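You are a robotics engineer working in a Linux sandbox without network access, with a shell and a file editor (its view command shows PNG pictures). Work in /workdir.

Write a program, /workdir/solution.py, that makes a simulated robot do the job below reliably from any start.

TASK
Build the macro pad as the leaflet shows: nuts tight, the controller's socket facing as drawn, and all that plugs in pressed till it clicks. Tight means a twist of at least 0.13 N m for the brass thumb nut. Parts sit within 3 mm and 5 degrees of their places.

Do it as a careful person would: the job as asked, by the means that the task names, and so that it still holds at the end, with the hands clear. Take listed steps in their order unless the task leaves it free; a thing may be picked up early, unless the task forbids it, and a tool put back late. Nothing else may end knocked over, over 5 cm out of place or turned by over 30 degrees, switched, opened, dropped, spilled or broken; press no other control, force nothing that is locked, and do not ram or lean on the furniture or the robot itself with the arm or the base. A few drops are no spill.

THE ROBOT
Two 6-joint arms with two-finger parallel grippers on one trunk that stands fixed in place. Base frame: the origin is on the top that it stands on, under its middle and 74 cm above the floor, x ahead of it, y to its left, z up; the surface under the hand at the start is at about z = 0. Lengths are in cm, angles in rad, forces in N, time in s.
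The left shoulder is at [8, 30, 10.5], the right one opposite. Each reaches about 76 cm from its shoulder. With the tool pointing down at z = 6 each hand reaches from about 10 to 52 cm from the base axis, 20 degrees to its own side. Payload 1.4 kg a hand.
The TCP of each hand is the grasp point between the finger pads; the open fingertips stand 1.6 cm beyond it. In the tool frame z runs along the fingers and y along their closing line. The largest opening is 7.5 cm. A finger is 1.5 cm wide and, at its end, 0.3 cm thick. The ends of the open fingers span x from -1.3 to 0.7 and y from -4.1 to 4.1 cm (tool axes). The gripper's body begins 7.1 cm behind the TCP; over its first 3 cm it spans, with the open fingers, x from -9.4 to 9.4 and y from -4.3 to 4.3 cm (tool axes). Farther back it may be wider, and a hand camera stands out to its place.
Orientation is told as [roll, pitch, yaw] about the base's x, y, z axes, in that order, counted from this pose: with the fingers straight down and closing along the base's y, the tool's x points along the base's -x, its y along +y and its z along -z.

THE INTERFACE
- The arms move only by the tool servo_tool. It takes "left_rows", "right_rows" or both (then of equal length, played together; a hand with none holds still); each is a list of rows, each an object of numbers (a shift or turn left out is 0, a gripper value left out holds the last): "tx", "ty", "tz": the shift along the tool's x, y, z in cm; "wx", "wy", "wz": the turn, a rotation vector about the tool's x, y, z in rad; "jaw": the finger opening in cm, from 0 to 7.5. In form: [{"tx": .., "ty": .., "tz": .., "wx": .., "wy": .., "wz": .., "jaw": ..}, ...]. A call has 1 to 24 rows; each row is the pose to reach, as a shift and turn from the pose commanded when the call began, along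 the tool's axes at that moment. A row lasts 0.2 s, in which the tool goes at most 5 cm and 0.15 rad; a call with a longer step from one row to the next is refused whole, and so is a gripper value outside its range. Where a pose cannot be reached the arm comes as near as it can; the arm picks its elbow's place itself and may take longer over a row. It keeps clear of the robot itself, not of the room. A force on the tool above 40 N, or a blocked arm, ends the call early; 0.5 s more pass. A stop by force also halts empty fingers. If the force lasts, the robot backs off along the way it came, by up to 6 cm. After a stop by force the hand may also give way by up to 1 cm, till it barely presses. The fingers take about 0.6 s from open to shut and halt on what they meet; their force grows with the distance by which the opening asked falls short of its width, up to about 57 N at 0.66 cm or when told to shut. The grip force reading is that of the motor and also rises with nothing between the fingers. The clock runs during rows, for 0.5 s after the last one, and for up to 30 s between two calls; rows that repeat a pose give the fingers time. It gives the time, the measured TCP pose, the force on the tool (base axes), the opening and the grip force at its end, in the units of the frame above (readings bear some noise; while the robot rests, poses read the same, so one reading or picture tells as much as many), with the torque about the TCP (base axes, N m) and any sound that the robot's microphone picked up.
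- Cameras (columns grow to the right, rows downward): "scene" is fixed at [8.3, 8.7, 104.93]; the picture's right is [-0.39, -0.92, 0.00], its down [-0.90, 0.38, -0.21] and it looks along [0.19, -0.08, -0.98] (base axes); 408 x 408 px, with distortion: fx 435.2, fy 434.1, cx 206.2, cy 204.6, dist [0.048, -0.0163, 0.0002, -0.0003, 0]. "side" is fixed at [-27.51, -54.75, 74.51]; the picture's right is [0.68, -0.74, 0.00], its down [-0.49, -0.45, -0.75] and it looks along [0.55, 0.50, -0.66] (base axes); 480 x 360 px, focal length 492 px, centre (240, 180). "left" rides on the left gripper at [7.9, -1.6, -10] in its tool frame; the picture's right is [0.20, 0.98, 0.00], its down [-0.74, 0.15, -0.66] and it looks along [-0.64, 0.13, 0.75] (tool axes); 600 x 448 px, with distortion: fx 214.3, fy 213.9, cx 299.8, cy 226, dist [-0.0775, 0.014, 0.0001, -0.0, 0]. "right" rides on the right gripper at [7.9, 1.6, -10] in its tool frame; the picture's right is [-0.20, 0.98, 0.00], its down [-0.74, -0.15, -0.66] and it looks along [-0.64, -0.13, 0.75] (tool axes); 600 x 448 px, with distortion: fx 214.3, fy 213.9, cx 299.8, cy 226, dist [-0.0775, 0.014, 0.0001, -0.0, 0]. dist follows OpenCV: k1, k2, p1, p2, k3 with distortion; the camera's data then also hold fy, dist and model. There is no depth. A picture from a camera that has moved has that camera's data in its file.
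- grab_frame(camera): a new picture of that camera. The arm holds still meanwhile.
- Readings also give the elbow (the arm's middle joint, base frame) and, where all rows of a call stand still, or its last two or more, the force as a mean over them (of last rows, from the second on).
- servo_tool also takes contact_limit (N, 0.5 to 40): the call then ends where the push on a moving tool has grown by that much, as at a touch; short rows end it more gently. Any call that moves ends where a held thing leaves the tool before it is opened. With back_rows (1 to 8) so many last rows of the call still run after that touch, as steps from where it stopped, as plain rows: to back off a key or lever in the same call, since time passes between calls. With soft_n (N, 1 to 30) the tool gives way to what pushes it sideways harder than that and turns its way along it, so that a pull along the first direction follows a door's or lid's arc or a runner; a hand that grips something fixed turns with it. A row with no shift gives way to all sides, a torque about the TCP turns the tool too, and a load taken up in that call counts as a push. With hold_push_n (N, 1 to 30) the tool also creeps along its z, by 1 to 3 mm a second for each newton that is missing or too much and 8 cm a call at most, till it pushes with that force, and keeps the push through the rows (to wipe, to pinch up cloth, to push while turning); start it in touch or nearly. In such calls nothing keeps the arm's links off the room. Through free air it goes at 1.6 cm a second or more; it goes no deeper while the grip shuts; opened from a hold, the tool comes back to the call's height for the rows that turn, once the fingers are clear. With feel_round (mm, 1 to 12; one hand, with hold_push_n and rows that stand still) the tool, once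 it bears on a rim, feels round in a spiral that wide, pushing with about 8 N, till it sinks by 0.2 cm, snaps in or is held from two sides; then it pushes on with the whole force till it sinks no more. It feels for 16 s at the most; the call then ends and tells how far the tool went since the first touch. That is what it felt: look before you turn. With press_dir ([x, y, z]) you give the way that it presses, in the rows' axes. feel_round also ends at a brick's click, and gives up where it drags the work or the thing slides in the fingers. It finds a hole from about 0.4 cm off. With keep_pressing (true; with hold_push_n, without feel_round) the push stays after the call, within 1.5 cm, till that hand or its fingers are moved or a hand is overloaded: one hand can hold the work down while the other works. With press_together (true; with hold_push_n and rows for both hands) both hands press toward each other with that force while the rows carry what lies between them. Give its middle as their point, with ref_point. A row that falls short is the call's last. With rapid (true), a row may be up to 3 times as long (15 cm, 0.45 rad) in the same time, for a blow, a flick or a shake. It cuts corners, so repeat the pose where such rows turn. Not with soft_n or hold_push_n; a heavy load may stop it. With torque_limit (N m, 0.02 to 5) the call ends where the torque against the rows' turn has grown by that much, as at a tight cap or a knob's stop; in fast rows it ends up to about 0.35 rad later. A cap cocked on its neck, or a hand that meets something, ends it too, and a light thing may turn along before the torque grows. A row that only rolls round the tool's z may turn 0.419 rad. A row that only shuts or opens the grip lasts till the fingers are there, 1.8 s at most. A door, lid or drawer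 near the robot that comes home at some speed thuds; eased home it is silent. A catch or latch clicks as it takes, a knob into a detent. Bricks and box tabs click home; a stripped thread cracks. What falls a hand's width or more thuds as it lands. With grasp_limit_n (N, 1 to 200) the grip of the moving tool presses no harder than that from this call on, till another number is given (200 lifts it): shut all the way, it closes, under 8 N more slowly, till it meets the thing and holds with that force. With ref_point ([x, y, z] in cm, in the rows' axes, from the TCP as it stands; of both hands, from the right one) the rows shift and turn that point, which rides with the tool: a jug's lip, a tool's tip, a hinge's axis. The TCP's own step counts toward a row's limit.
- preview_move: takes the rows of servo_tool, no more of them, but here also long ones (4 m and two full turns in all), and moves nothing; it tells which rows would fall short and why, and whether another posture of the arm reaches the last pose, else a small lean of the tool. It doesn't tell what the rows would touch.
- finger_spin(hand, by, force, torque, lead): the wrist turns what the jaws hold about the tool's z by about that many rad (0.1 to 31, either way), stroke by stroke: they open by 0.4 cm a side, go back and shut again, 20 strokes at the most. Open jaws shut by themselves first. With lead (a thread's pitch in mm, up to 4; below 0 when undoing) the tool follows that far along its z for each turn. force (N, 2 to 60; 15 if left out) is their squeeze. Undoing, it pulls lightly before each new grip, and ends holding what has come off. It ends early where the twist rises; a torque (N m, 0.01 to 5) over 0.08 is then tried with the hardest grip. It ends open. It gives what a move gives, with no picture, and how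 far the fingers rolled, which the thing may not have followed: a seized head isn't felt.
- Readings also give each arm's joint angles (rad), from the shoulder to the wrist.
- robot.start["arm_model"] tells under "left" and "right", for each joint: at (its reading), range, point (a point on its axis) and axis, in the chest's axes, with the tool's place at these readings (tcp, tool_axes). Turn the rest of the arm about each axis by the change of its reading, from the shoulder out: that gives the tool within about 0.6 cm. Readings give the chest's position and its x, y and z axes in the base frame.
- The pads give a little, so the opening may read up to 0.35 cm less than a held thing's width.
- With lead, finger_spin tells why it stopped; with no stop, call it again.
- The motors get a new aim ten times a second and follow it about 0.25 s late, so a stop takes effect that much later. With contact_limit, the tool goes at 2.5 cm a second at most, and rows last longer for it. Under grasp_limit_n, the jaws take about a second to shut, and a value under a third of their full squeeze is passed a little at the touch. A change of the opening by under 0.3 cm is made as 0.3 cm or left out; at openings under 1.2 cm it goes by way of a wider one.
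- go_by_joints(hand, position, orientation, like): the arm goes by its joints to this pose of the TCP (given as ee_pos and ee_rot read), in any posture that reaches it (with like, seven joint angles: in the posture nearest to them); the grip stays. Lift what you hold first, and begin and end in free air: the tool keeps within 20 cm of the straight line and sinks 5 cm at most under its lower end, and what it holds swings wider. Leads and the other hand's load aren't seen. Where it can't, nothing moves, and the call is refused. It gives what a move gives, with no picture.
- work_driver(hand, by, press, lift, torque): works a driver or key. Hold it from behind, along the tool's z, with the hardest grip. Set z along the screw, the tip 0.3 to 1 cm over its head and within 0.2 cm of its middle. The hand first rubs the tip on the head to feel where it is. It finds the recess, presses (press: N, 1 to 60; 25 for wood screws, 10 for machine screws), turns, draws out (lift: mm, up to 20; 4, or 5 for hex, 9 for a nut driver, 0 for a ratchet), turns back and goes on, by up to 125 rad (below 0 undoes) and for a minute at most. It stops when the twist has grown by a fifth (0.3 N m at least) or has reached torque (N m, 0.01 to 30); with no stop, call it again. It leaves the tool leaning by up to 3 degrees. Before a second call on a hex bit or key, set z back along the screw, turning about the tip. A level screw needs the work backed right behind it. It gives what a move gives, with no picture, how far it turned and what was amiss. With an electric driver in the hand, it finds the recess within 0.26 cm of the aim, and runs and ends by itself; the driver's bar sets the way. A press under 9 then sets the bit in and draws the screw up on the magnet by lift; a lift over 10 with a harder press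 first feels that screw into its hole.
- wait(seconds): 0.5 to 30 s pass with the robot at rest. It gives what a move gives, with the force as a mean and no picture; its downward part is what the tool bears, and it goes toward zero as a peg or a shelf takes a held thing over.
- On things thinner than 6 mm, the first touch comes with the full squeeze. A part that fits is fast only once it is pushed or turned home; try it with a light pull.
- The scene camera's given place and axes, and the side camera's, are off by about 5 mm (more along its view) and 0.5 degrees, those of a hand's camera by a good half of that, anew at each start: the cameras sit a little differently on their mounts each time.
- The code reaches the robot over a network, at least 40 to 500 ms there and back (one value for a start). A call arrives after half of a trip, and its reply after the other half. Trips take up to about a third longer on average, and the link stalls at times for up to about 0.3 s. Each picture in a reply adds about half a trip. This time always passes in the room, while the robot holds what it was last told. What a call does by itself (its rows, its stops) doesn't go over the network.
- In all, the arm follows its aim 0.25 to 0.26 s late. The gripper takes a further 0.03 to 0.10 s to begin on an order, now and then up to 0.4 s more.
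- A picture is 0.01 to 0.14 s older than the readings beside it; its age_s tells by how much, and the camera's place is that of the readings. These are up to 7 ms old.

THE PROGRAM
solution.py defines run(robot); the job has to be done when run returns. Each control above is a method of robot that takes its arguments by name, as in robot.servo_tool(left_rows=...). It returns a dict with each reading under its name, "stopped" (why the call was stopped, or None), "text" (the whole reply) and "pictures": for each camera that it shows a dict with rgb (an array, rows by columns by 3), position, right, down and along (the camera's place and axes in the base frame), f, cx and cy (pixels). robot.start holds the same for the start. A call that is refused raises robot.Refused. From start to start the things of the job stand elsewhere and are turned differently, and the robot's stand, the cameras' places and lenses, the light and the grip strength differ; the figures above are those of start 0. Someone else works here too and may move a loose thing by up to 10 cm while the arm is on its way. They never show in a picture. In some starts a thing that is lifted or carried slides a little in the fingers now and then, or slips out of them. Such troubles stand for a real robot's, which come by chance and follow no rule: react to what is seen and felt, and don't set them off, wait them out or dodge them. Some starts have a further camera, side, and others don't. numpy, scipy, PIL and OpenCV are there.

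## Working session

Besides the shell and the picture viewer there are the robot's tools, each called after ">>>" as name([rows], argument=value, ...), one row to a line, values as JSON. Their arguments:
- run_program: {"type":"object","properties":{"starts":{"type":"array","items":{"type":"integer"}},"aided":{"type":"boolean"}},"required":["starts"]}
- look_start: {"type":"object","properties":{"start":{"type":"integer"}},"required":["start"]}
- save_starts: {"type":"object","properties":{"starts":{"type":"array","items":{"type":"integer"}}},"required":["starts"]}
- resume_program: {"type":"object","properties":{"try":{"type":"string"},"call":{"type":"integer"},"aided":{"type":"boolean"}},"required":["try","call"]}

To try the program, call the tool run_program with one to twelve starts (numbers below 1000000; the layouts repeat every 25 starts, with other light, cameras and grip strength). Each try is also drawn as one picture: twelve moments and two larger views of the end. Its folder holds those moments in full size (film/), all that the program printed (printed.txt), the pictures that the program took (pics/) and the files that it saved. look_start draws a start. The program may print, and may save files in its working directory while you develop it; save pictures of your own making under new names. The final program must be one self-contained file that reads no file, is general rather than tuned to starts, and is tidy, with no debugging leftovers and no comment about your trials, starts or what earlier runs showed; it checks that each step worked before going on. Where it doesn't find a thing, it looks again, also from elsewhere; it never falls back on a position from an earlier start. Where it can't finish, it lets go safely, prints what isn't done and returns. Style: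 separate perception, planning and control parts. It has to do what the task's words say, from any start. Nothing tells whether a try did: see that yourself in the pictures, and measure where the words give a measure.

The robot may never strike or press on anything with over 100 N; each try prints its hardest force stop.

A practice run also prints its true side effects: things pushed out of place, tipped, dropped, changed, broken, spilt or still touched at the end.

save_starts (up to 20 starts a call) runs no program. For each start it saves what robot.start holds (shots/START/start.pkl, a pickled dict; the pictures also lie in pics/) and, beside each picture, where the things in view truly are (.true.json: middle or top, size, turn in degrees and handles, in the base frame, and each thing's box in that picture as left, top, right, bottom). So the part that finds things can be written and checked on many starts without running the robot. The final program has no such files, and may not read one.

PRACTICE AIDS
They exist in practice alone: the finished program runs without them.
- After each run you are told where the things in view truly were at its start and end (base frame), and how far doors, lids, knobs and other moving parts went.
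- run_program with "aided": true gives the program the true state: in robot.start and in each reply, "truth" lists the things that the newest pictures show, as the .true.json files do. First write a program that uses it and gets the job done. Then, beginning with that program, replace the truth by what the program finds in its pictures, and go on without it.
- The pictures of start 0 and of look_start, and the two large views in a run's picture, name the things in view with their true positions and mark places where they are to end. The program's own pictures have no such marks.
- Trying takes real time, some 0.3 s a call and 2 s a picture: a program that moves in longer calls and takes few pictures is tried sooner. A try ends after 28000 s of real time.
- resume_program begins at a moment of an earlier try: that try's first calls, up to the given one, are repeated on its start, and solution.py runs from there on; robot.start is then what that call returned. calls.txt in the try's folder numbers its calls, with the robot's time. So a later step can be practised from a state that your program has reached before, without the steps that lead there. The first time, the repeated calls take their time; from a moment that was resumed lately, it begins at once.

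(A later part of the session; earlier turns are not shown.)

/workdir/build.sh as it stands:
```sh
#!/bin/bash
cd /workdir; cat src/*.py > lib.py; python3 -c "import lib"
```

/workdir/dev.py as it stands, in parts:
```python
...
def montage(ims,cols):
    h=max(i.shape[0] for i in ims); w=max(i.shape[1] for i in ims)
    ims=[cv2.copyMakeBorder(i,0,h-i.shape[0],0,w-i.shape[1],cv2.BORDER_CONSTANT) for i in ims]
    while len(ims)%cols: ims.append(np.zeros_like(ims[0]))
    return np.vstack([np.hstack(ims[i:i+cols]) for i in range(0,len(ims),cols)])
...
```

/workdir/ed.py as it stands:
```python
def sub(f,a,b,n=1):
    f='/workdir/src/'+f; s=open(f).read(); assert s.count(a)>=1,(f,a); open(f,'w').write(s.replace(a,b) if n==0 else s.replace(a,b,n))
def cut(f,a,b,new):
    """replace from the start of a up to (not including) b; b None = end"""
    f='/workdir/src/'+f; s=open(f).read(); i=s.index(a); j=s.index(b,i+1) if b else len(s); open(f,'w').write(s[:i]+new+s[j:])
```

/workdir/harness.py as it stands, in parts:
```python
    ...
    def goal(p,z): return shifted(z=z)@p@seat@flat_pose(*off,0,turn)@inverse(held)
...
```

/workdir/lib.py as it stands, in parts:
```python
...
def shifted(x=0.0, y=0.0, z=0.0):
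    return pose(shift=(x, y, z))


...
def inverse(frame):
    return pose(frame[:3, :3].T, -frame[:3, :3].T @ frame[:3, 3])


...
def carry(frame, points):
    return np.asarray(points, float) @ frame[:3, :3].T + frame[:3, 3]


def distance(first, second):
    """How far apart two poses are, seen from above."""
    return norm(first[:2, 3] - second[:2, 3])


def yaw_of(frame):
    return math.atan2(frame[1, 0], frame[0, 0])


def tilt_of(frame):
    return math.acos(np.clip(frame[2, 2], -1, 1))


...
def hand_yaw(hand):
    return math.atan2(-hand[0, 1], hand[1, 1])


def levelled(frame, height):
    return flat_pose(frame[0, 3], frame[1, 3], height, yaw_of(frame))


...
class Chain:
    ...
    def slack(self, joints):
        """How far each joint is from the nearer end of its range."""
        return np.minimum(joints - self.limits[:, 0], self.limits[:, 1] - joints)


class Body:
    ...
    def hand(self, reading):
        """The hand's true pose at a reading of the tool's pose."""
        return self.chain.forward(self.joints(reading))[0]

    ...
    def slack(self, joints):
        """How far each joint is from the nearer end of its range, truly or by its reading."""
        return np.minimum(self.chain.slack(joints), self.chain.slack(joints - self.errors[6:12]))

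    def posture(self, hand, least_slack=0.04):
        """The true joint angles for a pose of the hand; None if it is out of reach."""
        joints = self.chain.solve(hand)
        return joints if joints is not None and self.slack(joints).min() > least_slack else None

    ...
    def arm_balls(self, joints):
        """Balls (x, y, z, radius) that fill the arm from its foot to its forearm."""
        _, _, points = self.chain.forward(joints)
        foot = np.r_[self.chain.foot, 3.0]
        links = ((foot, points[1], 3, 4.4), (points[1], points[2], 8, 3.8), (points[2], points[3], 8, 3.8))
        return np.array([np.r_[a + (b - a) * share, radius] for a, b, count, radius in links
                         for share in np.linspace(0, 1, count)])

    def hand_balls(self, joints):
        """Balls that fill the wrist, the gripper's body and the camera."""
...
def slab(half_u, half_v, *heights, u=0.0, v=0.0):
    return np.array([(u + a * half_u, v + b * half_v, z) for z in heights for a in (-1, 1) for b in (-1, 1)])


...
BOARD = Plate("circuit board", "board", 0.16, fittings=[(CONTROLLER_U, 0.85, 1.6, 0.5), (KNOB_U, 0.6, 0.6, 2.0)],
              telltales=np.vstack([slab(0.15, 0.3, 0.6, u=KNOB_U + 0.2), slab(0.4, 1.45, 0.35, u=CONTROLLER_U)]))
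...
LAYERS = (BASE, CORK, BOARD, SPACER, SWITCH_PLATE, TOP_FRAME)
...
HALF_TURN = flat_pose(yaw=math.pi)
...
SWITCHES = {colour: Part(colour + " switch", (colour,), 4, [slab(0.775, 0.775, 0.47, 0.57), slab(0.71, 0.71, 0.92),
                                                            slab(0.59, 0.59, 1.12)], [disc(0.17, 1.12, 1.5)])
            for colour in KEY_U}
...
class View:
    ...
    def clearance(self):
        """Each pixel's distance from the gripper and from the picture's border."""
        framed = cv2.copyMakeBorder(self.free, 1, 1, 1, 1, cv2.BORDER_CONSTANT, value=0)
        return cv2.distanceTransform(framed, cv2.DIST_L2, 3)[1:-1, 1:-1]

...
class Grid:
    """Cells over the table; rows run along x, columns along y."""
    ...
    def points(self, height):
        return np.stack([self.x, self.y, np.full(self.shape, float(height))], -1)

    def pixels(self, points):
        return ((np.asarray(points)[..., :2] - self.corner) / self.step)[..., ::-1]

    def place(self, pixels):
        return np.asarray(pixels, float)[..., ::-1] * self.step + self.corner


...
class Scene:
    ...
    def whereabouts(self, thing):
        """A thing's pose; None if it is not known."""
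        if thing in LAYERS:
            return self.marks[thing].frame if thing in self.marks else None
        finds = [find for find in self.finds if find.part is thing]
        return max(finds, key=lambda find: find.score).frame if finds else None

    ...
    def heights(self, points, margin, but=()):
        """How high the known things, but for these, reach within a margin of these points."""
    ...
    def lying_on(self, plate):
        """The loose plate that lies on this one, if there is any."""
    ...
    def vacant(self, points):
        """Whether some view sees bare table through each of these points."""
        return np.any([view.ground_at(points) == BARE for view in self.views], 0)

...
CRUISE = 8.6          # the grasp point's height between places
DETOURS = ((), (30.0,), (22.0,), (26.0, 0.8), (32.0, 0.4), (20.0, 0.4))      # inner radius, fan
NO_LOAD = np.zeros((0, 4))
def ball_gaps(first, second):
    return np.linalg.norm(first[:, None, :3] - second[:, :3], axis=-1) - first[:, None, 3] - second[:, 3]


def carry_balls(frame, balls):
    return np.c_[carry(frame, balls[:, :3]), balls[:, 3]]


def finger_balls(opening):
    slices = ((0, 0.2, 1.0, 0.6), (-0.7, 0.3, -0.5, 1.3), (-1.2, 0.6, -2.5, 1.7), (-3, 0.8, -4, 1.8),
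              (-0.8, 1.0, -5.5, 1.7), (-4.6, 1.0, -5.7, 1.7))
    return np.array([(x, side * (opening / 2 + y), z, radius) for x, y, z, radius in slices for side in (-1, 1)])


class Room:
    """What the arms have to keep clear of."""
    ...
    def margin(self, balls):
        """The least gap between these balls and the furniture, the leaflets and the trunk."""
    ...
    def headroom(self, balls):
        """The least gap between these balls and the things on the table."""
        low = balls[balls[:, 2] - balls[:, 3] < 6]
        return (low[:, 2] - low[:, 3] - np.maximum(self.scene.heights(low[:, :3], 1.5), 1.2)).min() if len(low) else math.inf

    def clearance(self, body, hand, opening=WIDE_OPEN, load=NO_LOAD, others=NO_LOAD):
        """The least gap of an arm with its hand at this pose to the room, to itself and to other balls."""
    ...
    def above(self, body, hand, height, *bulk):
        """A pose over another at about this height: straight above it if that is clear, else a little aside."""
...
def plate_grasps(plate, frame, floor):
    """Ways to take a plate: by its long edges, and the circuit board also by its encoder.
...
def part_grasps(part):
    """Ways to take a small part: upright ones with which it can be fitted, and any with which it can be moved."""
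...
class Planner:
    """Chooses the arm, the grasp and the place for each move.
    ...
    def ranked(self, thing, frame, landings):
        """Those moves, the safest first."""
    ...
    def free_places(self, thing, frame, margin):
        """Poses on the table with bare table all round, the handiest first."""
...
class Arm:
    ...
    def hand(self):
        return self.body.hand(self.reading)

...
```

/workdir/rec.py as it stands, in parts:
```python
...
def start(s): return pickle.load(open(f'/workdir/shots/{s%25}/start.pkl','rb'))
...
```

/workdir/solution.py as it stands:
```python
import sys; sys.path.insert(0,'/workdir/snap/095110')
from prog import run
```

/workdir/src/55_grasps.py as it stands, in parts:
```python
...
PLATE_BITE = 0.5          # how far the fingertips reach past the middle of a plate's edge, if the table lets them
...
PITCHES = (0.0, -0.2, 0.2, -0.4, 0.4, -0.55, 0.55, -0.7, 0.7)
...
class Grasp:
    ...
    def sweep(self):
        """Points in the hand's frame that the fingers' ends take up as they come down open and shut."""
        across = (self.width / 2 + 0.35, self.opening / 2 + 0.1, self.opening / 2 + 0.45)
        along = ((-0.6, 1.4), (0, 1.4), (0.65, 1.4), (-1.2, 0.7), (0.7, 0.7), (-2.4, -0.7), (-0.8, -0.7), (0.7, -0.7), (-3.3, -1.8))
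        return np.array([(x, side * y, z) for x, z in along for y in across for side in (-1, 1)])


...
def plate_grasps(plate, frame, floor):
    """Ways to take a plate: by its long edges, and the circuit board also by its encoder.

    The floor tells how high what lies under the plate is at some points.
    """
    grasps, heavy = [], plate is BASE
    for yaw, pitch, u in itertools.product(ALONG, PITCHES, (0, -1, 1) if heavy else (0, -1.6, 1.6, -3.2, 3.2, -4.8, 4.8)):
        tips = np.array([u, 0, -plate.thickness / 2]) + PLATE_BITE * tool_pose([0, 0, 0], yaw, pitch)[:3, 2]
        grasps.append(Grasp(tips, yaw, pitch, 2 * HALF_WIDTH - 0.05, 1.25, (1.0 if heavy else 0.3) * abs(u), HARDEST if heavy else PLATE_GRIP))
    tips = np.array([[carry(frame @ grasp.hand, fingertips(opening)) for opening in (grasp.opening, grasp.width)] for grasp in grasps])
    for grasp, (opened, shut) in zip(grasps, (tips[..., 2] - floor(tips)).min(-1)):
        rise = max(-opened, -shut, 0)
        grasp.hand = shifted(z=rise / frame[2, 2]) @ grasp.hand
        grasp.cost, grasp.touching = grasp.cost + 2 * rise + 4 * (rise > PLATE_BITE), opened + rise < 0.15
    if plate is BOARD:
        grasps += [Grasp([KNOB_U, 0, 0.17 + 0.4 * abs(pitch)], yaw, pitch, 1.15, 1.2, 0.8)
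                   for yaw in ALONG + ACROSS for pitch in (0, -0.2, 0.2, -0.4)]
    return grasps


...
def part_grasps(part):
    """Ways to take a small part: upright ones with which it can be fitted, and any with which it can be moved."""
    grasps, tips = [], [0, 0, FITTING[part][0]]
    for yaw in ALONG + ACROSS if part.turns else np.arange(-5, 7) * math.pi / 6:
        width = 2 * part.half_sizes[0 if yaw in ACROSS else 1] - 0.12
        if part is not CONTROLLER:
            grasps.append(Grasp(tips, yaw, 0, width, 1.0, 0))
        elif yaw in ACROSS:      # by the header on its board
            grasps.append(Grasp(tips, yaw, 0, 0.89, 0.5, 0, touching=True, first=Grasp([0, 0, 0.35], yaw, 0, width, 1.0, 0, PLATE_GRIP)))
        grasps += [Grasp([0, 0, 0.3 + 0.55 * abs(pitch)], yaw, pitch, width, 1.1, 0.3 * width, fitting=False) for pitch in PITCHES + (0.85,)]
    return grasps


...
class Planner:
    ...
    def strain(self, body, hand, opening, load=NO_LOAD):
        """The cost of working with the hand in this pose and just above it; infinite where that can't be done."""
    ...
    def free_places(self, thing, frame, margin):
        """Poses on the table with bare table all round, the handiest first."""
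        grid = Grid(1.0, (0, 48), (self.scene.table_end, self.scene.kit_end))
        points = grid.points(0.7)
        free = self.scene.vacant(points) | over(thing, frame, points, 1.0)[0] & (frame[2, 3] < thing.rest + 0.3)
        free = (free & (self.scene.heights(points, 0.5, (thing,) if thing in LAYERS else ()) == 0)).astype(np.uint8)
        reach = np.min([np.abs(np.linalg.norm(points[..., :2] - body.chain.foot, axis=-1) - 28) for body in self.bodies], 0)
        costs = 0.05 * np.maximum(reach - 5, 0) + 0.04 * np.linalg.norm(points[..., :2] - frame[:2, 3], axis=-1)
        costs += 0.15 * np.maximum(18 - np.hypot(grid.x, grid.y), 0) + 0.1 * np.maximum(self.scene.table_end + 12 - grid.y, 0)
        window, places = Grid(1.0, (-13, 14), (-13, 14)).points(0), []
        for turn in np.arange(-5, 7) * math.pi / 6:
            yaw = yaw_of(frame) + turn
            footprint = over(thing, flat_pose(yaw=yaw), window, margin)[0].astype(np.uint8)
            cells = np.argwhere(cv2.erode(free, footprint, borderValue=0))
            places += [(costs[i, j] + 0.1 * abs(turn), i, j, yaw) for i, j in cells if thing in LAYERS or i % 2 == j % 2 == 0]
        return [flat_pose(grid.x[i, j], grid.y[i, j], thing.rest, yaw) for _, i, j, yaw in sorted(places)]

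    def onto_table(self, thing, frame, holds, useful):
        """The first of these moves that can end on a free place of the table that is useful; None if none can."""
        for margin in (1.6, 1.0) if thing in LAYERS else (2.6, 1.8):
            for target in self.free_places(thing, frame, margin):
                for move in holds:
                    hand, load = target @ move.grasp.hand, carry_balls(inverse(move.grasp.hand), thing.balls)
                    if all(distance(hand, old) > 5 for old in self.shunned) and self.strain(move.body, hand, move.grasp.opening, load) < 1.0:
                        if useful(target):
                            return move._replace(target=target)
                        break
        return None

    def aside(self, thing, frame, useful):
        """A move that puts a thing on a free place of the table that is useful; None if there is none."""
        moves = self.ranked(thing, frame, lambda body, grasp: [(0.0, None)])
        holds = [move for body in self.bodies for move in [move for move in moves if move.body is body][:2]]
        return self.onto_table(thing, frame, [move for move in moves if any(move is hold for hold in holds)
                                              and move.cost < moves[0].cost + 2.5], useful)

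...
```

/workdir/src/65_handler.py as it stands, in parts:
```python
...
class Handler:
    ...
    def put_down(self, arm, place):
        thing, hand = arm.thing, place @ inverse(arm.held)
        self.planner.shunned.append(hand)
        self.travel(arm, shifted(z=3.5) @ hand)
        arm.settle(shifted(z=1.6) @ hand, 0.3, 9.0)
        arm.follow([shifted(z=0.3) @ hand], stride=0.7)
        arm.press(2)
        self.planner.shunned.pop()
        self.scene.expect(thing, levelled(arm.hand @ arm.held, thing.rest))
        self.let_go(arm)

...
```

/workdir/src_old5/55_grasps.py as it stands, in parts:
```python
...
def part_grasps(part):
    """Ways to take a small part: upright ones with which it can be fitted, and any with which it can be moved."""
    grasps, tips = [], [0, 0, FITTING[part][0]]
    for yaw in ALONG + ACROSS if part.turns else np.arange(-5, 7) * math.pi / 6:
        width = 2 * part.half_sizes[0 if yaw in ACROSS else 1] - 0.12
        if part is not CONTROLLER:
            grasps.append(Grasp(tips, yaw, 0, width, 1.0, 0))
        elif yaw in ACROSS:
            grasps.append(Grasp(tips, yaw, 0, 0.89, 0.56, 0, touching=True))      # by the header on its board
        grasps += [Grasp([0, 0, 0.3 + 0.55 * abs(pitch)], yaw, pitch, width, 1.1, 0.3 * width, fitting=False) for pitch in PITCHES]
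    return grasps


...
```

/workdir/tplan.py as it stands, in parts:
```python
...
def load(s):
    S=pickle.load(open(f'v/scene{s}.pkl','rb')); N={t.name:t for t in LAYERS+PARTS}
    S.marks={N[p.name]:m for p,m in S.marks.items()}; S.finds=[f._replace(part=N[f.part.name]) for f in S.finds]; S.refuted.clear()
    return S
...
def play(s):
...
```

```bash
cd /workdir; cat > t3.py <<'E'
from tplan import *
np.set_printoptions(precision=2)
def parts(R,P,body,hand,opening,load=NO_LOAD):
    j=body.posture(hand,0.015)
    if j is None: return None
    links,g=body.arm_balls(j),body.hand_balls(j); mv=np.vstack([g[:-2],carry_balls(hand,np.vstack([finger_balls(opening),load]))]); whole=np.vstack([mv,g[-2:],links[11:]])
    return np.array([R.margin(whole),R.headroom(g),ball_gaps(mv,links[:10]).min()-.2,body.slack(j).min()])
def dump(s,t,n=8):
    S=load(s); R=Room(S); P=Planner(R,S.atlas.bodies); f=S.whereabouts(t); b=P.bodies[0]; rows=[]
    print(s,t.name,f[:3,3],np.degrees(yaw_of(f)),'tilt',np.degrees(tilt_of(f)),S.table_end)
    gs=plate_grasps(t,f,lambda p:0*p[...,0]) if t in LAYERS else part_grasps(t)
    for g in gs:
        h=f@g.hand; a=parts(R,P,b,h,g.opening); c=parts(R,P,b,shifted(z=3.5)@h,g.opening)
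        if a is not None: rows.append((a[:3].min(),np.degrees(hand_yaw(h)).round(),g.hand[:3,3],round(g.cost,1),a,c))
    for r in sorted(rows,key=lambda r:-r[0])[:n]: print('  ',*r[1:])
    print('  moves',[round(m.cost,1) for m in P.ranked(t,f,lambda b,g:[(0.,None)])[:6]])
    return S,R,P,f
if __name__=='__main__':
    dump(9,SWITCHES['red']); dump(10,SWITCHES['blue']); S,R,P,f=dump(9,BOARD,4)
    print([len(P.free_places(BOARD,f,m)) for m in (1.6,1.0)])
E
python3 t3.py
```

```text
9 red switch [ 11.63 -25.46   0.  ] 16.539157860413816 tilt 0.0 -54.0
   17.0 [1.   0.   1.88] 2.5 [19.    0.44  0.71  0.33] [19.16  3.94  0.72  0.17]
   17.0 [0.82 0.   1.93] 2.1 [18.89  0.17 -0.06  0.38] [19.11   inf  0.13  0.21]
   17.0 [0.61 0.   1.96] 1.6 [18.78  1.8  -0.89  0.42] [19.04   inf -0.32  0.25]
   17.0 [0.   0.   1.86] 0.4 [16.19   inf -1.1   0.37] [15.84   inf -0.74  0.3 ]
   17.0 [0.   0.   2.34] 0 [16.12   inf -1.12  0.38] [15.82   inf -0.68  0.28]
   107.0 [0.   1.17 1.8 ] 3.0 [-0.67 -1.37 -1.06  0.34] [ 0.54  2.13 -1.32  0.18]
   17.0 [1.17 0.   1.8 ] 3.0 [19.1  -1.37  1.28  0.27] [19.2   2.13  1.05  0.13]
   -73.0 [ 0.   -1.17  1.8 ] 3.0 [ 8.29 -1.37 -1.37  0.41] [ 8.59  2.13 -1.95  0.24]
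  moves [np.float64(4.3)]
10 blue switch [ 14.69 -29.27   0.  ] 91.52297060510357 tilt 1.4787793334710982e-06 -65.0
   -88.0 [-1.    0.    1.88] 2.5 [15.57  0.44  0.83  0.42] [15.87  3.94  0.01  0.24]
   2.0 [ 0.   -1.    1.88] 2.5 [24.75  0.44  0.47  0.29] [24.76  3.94  0.39  0.14]
   92.0 [0.82 0.   1.93] 2.1 [11.99  2.18  0.32  0.43] [13.01   inf -0.02  0.24]
   -88.0 [-0.82  0.    1.93] 2.1 [17.35  2.18 -0.13  0.43] [18.06   inf -0.5   0.24]
   92.0 [1.   0.   1.88] 2.5 [ 9.92  0.44 -0.2   0.41] [11.05  3.94 -0.04  0.23]
   2.0 [ 0.   -0.82  1.93] 2.1 [24.65  2.18 -0.36  0.35] [24.67   inf  0.    0.19]
   92.0 [0.61 0.   1.96] 1.6 [13.69  3.81 -0.5   0.42] [14.51   inf -0.54  0.25]
   -88.0 [-0.61  0.    1.96] 1.6 [19.92  3.81 -1.13  0.39] [18.05   inf -0.93  0.24]
  moves [np.float64(4.4)]
9 circuit board [ 37.09 -19.81   1.54] 109.26353906410151 tilt 0.07332923793733317 -54.0
   19.0 [5.4  0.61 1.77] 2.0 [10.49   inf 13.36  0.9 ] [12.05   inf 13.57  0.85]
   -71.0 [ 6.01 -0.    1.77] 2.0 [ 9.06   inf 19.26  0.22] [10.68   inf 18.64  0.22]
   109.0 [4.79 0.   1.77] 2.0 [ 9.04   inf 19.83  0.55] [10.65   inf 19.57  0.43]
   109.0 [5.09 0.   1.78] 1.4 [ 9.03   inf 20.01  0.56] [10.66   inf 19.74  0.43]
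  moves [np.float64(0.8), np.float64(0.8), np.float64(0.8), np.float64(1.3), np.float64(1.3), np.float64(1.4)]
[0, 2]
```

```bash
cd /workdir; python3 - <<'E'
from t3 import *
ims=[]
for s in (9,13,6,7):
    S=load(s); g=Grid(0.25,(-4,56),(-70,30)); p=g.points(.7)
    im=np.zeros(g.shape+(3,),np.uint8); im[S.vacant(p)]=(200,200,200); im[S.heights(p,.5)>0]=(0,0,255); im[(g.y<S.table_end)|(g.y>S.kit_end)]//=2
    for t in (BOARD,BASE): cv2.polylines(im,[g.pixels(carry(S.whereabouts(t),slab(10,2.8,0))[[0,1,3,2]]).astype(np.int32)],True,(0,255,0),1)
    cv2.circle(im,tuple(g.pixels(np.array([6,-30])).astype(int).tolist()),int(13*4),(255,0,0),1)
    ims.append(up(im[::-1,::-1],1.5))
cv2.imwrite('v/a.png',montage(ims,2))
E
```

```text
(no output)
```

View /workdir/v/a.png

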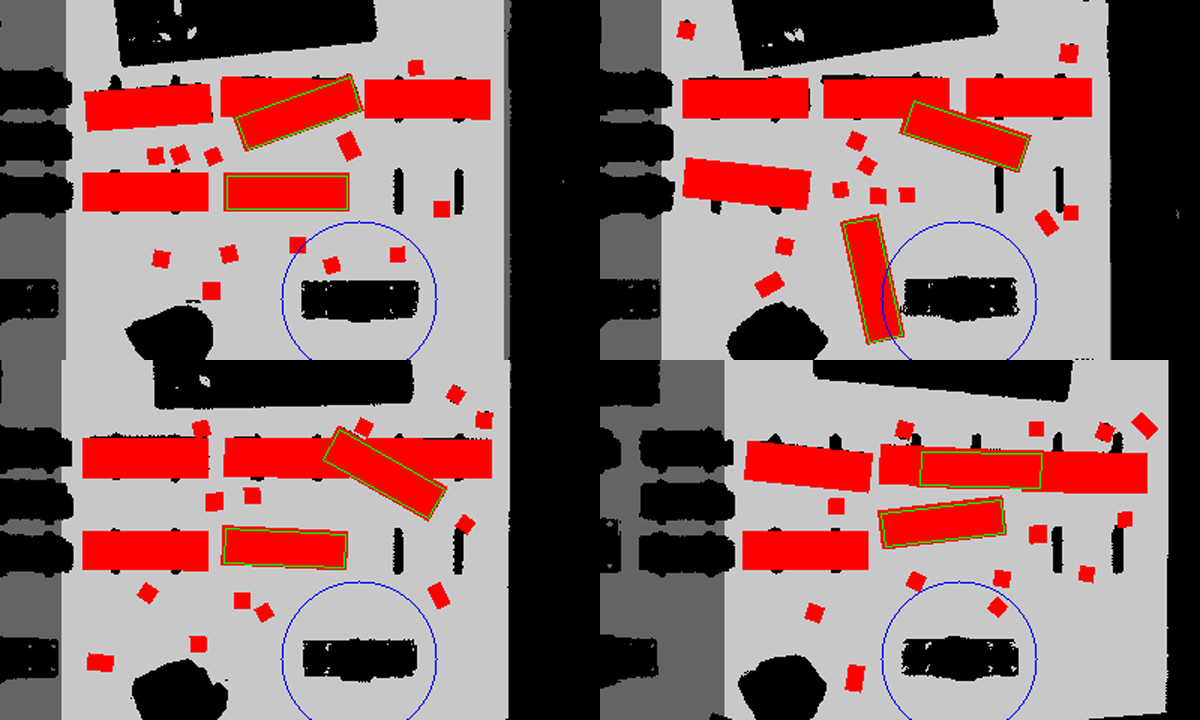

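```bash
cd /workdir; python3 - <<'E'
from ed import *
sub('55_grasps.py','for pitch in PITCHES + (0.85,)]','for pitch in PITCHES]')
sub('55_grasps.py','''        grasp.cost, grasp.touching = grasp.cost + 2 * rise + 4 * (rise > PLATE_BITE), opened + rise < 0.15
''','''        grasp.touching = opened + rise < 0.15
        grasp.cost += (2 if grasp.touching else 9) * rise + 4 * (rise > PLATE_BITE + 0.05)
''')
cut('55_grasps.py','    def onto_table(','    def aside(','''    def shelves(self, thing):
        """A plate's poses on top of the loose plates that are needed after it."""
        later = LAYERS[LAYERS.index(thing) + 1:] if thing in LAYERS[1:] else ()
        return [mark.frame @ shifted(z=thing.thickness) @ turn for plate, mark in self.scene.marks.items() for turn in (np.eye(4), HALF_TURN)
                if plate in later and not plate.fittings and tilt_of(mark.frame) < 0.03 and self.scene.lying_on(plate) is None]

    def onto_table(self, thing, frame, holds, useful):
        """The first of these moves that can end on a free place of the table that is useful; None if none can."""
        roomy, tight = (self.free_places(thing, frame, margin) for margin in ((1.6, 1.0) if thing in LAYERS else (2.6, 1.8)))
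        for most, places in ((1.0, roomy), (1.0, tight), (1.0, self.shelves(thing)), (2.2, roomy + tight)):
            for target in places:
                for move in holds:
                    hand, load = target @ move.grasp.hand, carry_balls(inverse(move.grasp.hand), thing.balls)
                    if all(distance(hand, old) > 5 for old in self.shunned) and self.strain(move.body, hand, move.grasp.opening, load) < most:
                        if useful(target):
                            return move._replace(target=target)
                        break
        return None

''')
sub('65_handler.py','levelled(arm.hand @ arm.held, thing.rest))','levelled(arm.hand @ arm.held, place[2, 3]))')
sub('55_grasps.py','''        for turn in np.arange(-5, 7) * math.pi / 6:
            yaw = yaw_of(frame) + turn
''','''        for turn in np.arange(-11, 13) * math.pi / 12 if thing in LAYERS else np.arange(-5, 7) * math.pi / 6:
            yaw = yaw_of(frame) + turn
''')
E
./build.sh; python3 - <<'E'
import tplan
from tplan import *
from t3 import parts
old=tplan.route
def r(R,b,start,goal,*a):
    w=old(R,b,start,goal,*a)
    if w is None:
        first,last=(R.above(b,h,CRUISE,*a) for h in (start,goal)); print('start',start[:3,3],np.degrees(hand_yaw(start)),parts(R,0,b,start,*a[:2]),'first',first[:3,3],parts(R,0,b,first,*a[:2]),'goal',goal[:3,3],np.degrees(hand_yaw(goal)),parts(R,0,b,goal,*a[:2]))
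        for d in DETOURS: print(d,np.array([R.clearance(b,h,*a) for h in sweep(b,first,last,*d)]))
    return w
tplan.route=r
for s in (13,9,10): play(s)
E
```

```text
start [ 15.03 -40.41   5.29] 41.71099184348619 [5.07  inf 2.94 0.38] first [ 15.03 -40.41   8.6 ] [5.07  inf 4.41 0.24] goal [ 23.87 -17.77   7.5 ] -47.735946501092926 [ 8.08   inf 11.27  0.41]
() [ 5.14  5.24  4.66  3.51  1.66 -0.63 -3.02 -3.47 -3.09 -1.49  1.24  4.24  7.    9.29  9.89  8.28]
(30.0,) [ 2.15 -0.52 -2.29 -4.79 -3.07 -0.75  1.95  5.47  9.25  9.79  8.49  8.19  8.17  8.65  9.39  9.63  9.78 10.65 11.68 12.51 10.1   8.28]
(22.0,) [ 2.18 -0.49  1.19  3.65  6.4   8.12  5.44  3.01  1.2   0.73  0.69  1.41  3.37  5.84  8.47 10.53 10.02  8.28]
(26.0, 0.8) [ 2.22 -0.03 -1.39 -0.7   1.57  4.54  7.78  8.46  6.24  4.75  4.38  4.36  4.91  6.53  8.83 11.46 13.62 11.7  10.09  8.28]
(32.0, 0.4) [ 2.95  1.57  0.53  0.01 -0.05  0.34  2.18  4.39  6.86  9.29  8.76  8.44  8.33  8.39  8.    7.68  7.59  7.72  7.97  8.12  8.3   8.7   9.65 12.87 11.4   8.28]
(20.0, 0.4) [ 4.    3.83  4.25  5.45  7.04  8.87  7.9   5.92  3.36  0.97 -0.84 -1.22 -1.3  -0.56  1.43  3.88  6.31  8.22  9.65 10.27 10.6   8.28]
13 base[9, -15] h=inf,inf site:r0.1>[16,-21] (10s) clear-circ:r0.5>[11,-44] cors:r0.9 [0,6] cirb:r0.8E [3,8] NOWAY2 spa:r0.7 [0,6] swip:r0.7 [0,5] topf:l1.6p-23 [0,5] nut[50,15]:l1.1p-11>[32,9] nut:r0.1 nut:r0.1 con[8,1]:l2.2p23>[16,7] con:r0.3 dis:r0.0 reds:r0.0 yels:r0.0 gres:r0.0 blus:r1.2 redk[38,6]:l1.0>[32,7] redk:r0.5 yelk:r0.0 grek:r0.0 bluk:unseen kno:r0.3 15s/1
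9 base[23, -17] h=0.3,0.3 (2s) clear-circ:r0.8E>[11,-44] cors:r3.0 [2,8] cirb:r0.8E [5,-8] spa:r0.0 [2,8] swip:r0.0 [0,5] topf:r0.8p-11 [0,5] nut:r0.1 nut:r0.1 con:r0.3 dis:l0.5 reds:NONE[ 11.63 -25.46] yels:r0.5 gres:r0.3 blus:r1.6 redk:r0.3 yelk:r0.3 grek:r0.3 bluk:r0.2 kno:r2.0 6s/1
10 base[24, -29] h=0.3,0.3 (2s) cors:r0.2 [-2,-8] cirb:r0.2 [-2,-8] spa:r0.2 [2,5] swip:r0.0 [0,5] topf:r0.6 [0,-6] nut:r0.4 nut:r1.1 con:unseen dis:r0.0 reds:r0.0 yels:r0.0 gres:r0.0 blus:NONE[ 14.69 -29.27] redk:r0.0 yelk:r0.0 grek:r0.0 bluk:r0.1 kno:r0.0 5s/1
```

```bash
cd /workdir; ls; wc -l src/*; cat build.sh mkdev.sh
```

```text
__pycache__
build.sh
ck.py
col.py
dev.py
devtail.py
ed.py
fing.py
harness.py
leaf.py
lg.sh
lib.py
mkdev.sh
mkexp.sh
pics
prep.py
rec.py
runs
shots
show.py
snap
solution.py
src
src_old4
src_old5
start0
study1.py
study2.py
study3.py
t.py
t2.py
t3.py
tab.py
tmp
toff.py
tpa.py
tparts.py
tpb.py
tpc.py
tplan.py
v
vw.py
    11 src/00_head.py
   106 src/10_geometry.py
   161 src/20_kinematics.py
   179 src/25_kit.py
   250 src/30_view.py
   198 src/32_plates.py
    95 src/33_parts.py
   131 src/34_atlas.py
   234 src/40_scene.py
   200 src/50_room.py
   313 src/55_grasps.py
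   124 src/60_arm.py
   197 src/65_handler.py
   265 src/70_job.py
  2464 total
#!/bin/bash
cd /workdir; cat src/*.py > lib.py; python3 -c "import lib"
#!/bin/bash
# ./mkdev.sh "limit=600, stop_on_trouble=True"
cd /workdir; ./build.sh || exit 1; d=/workdir/snap/$(date +%H%M%S); mkdir -p $d
(cat lib.py; sed "s|^#OPTIONS|OPT.update($1)|" devtail.py) > $d/prog.py
echo "import sys; sys.path.insert(0,'$d')
from prog import run" > solution.py; rm -f tmp/stop; cd tmp; python3 -c "import sys; sys.path.insert(0,'..'); import solution"
```

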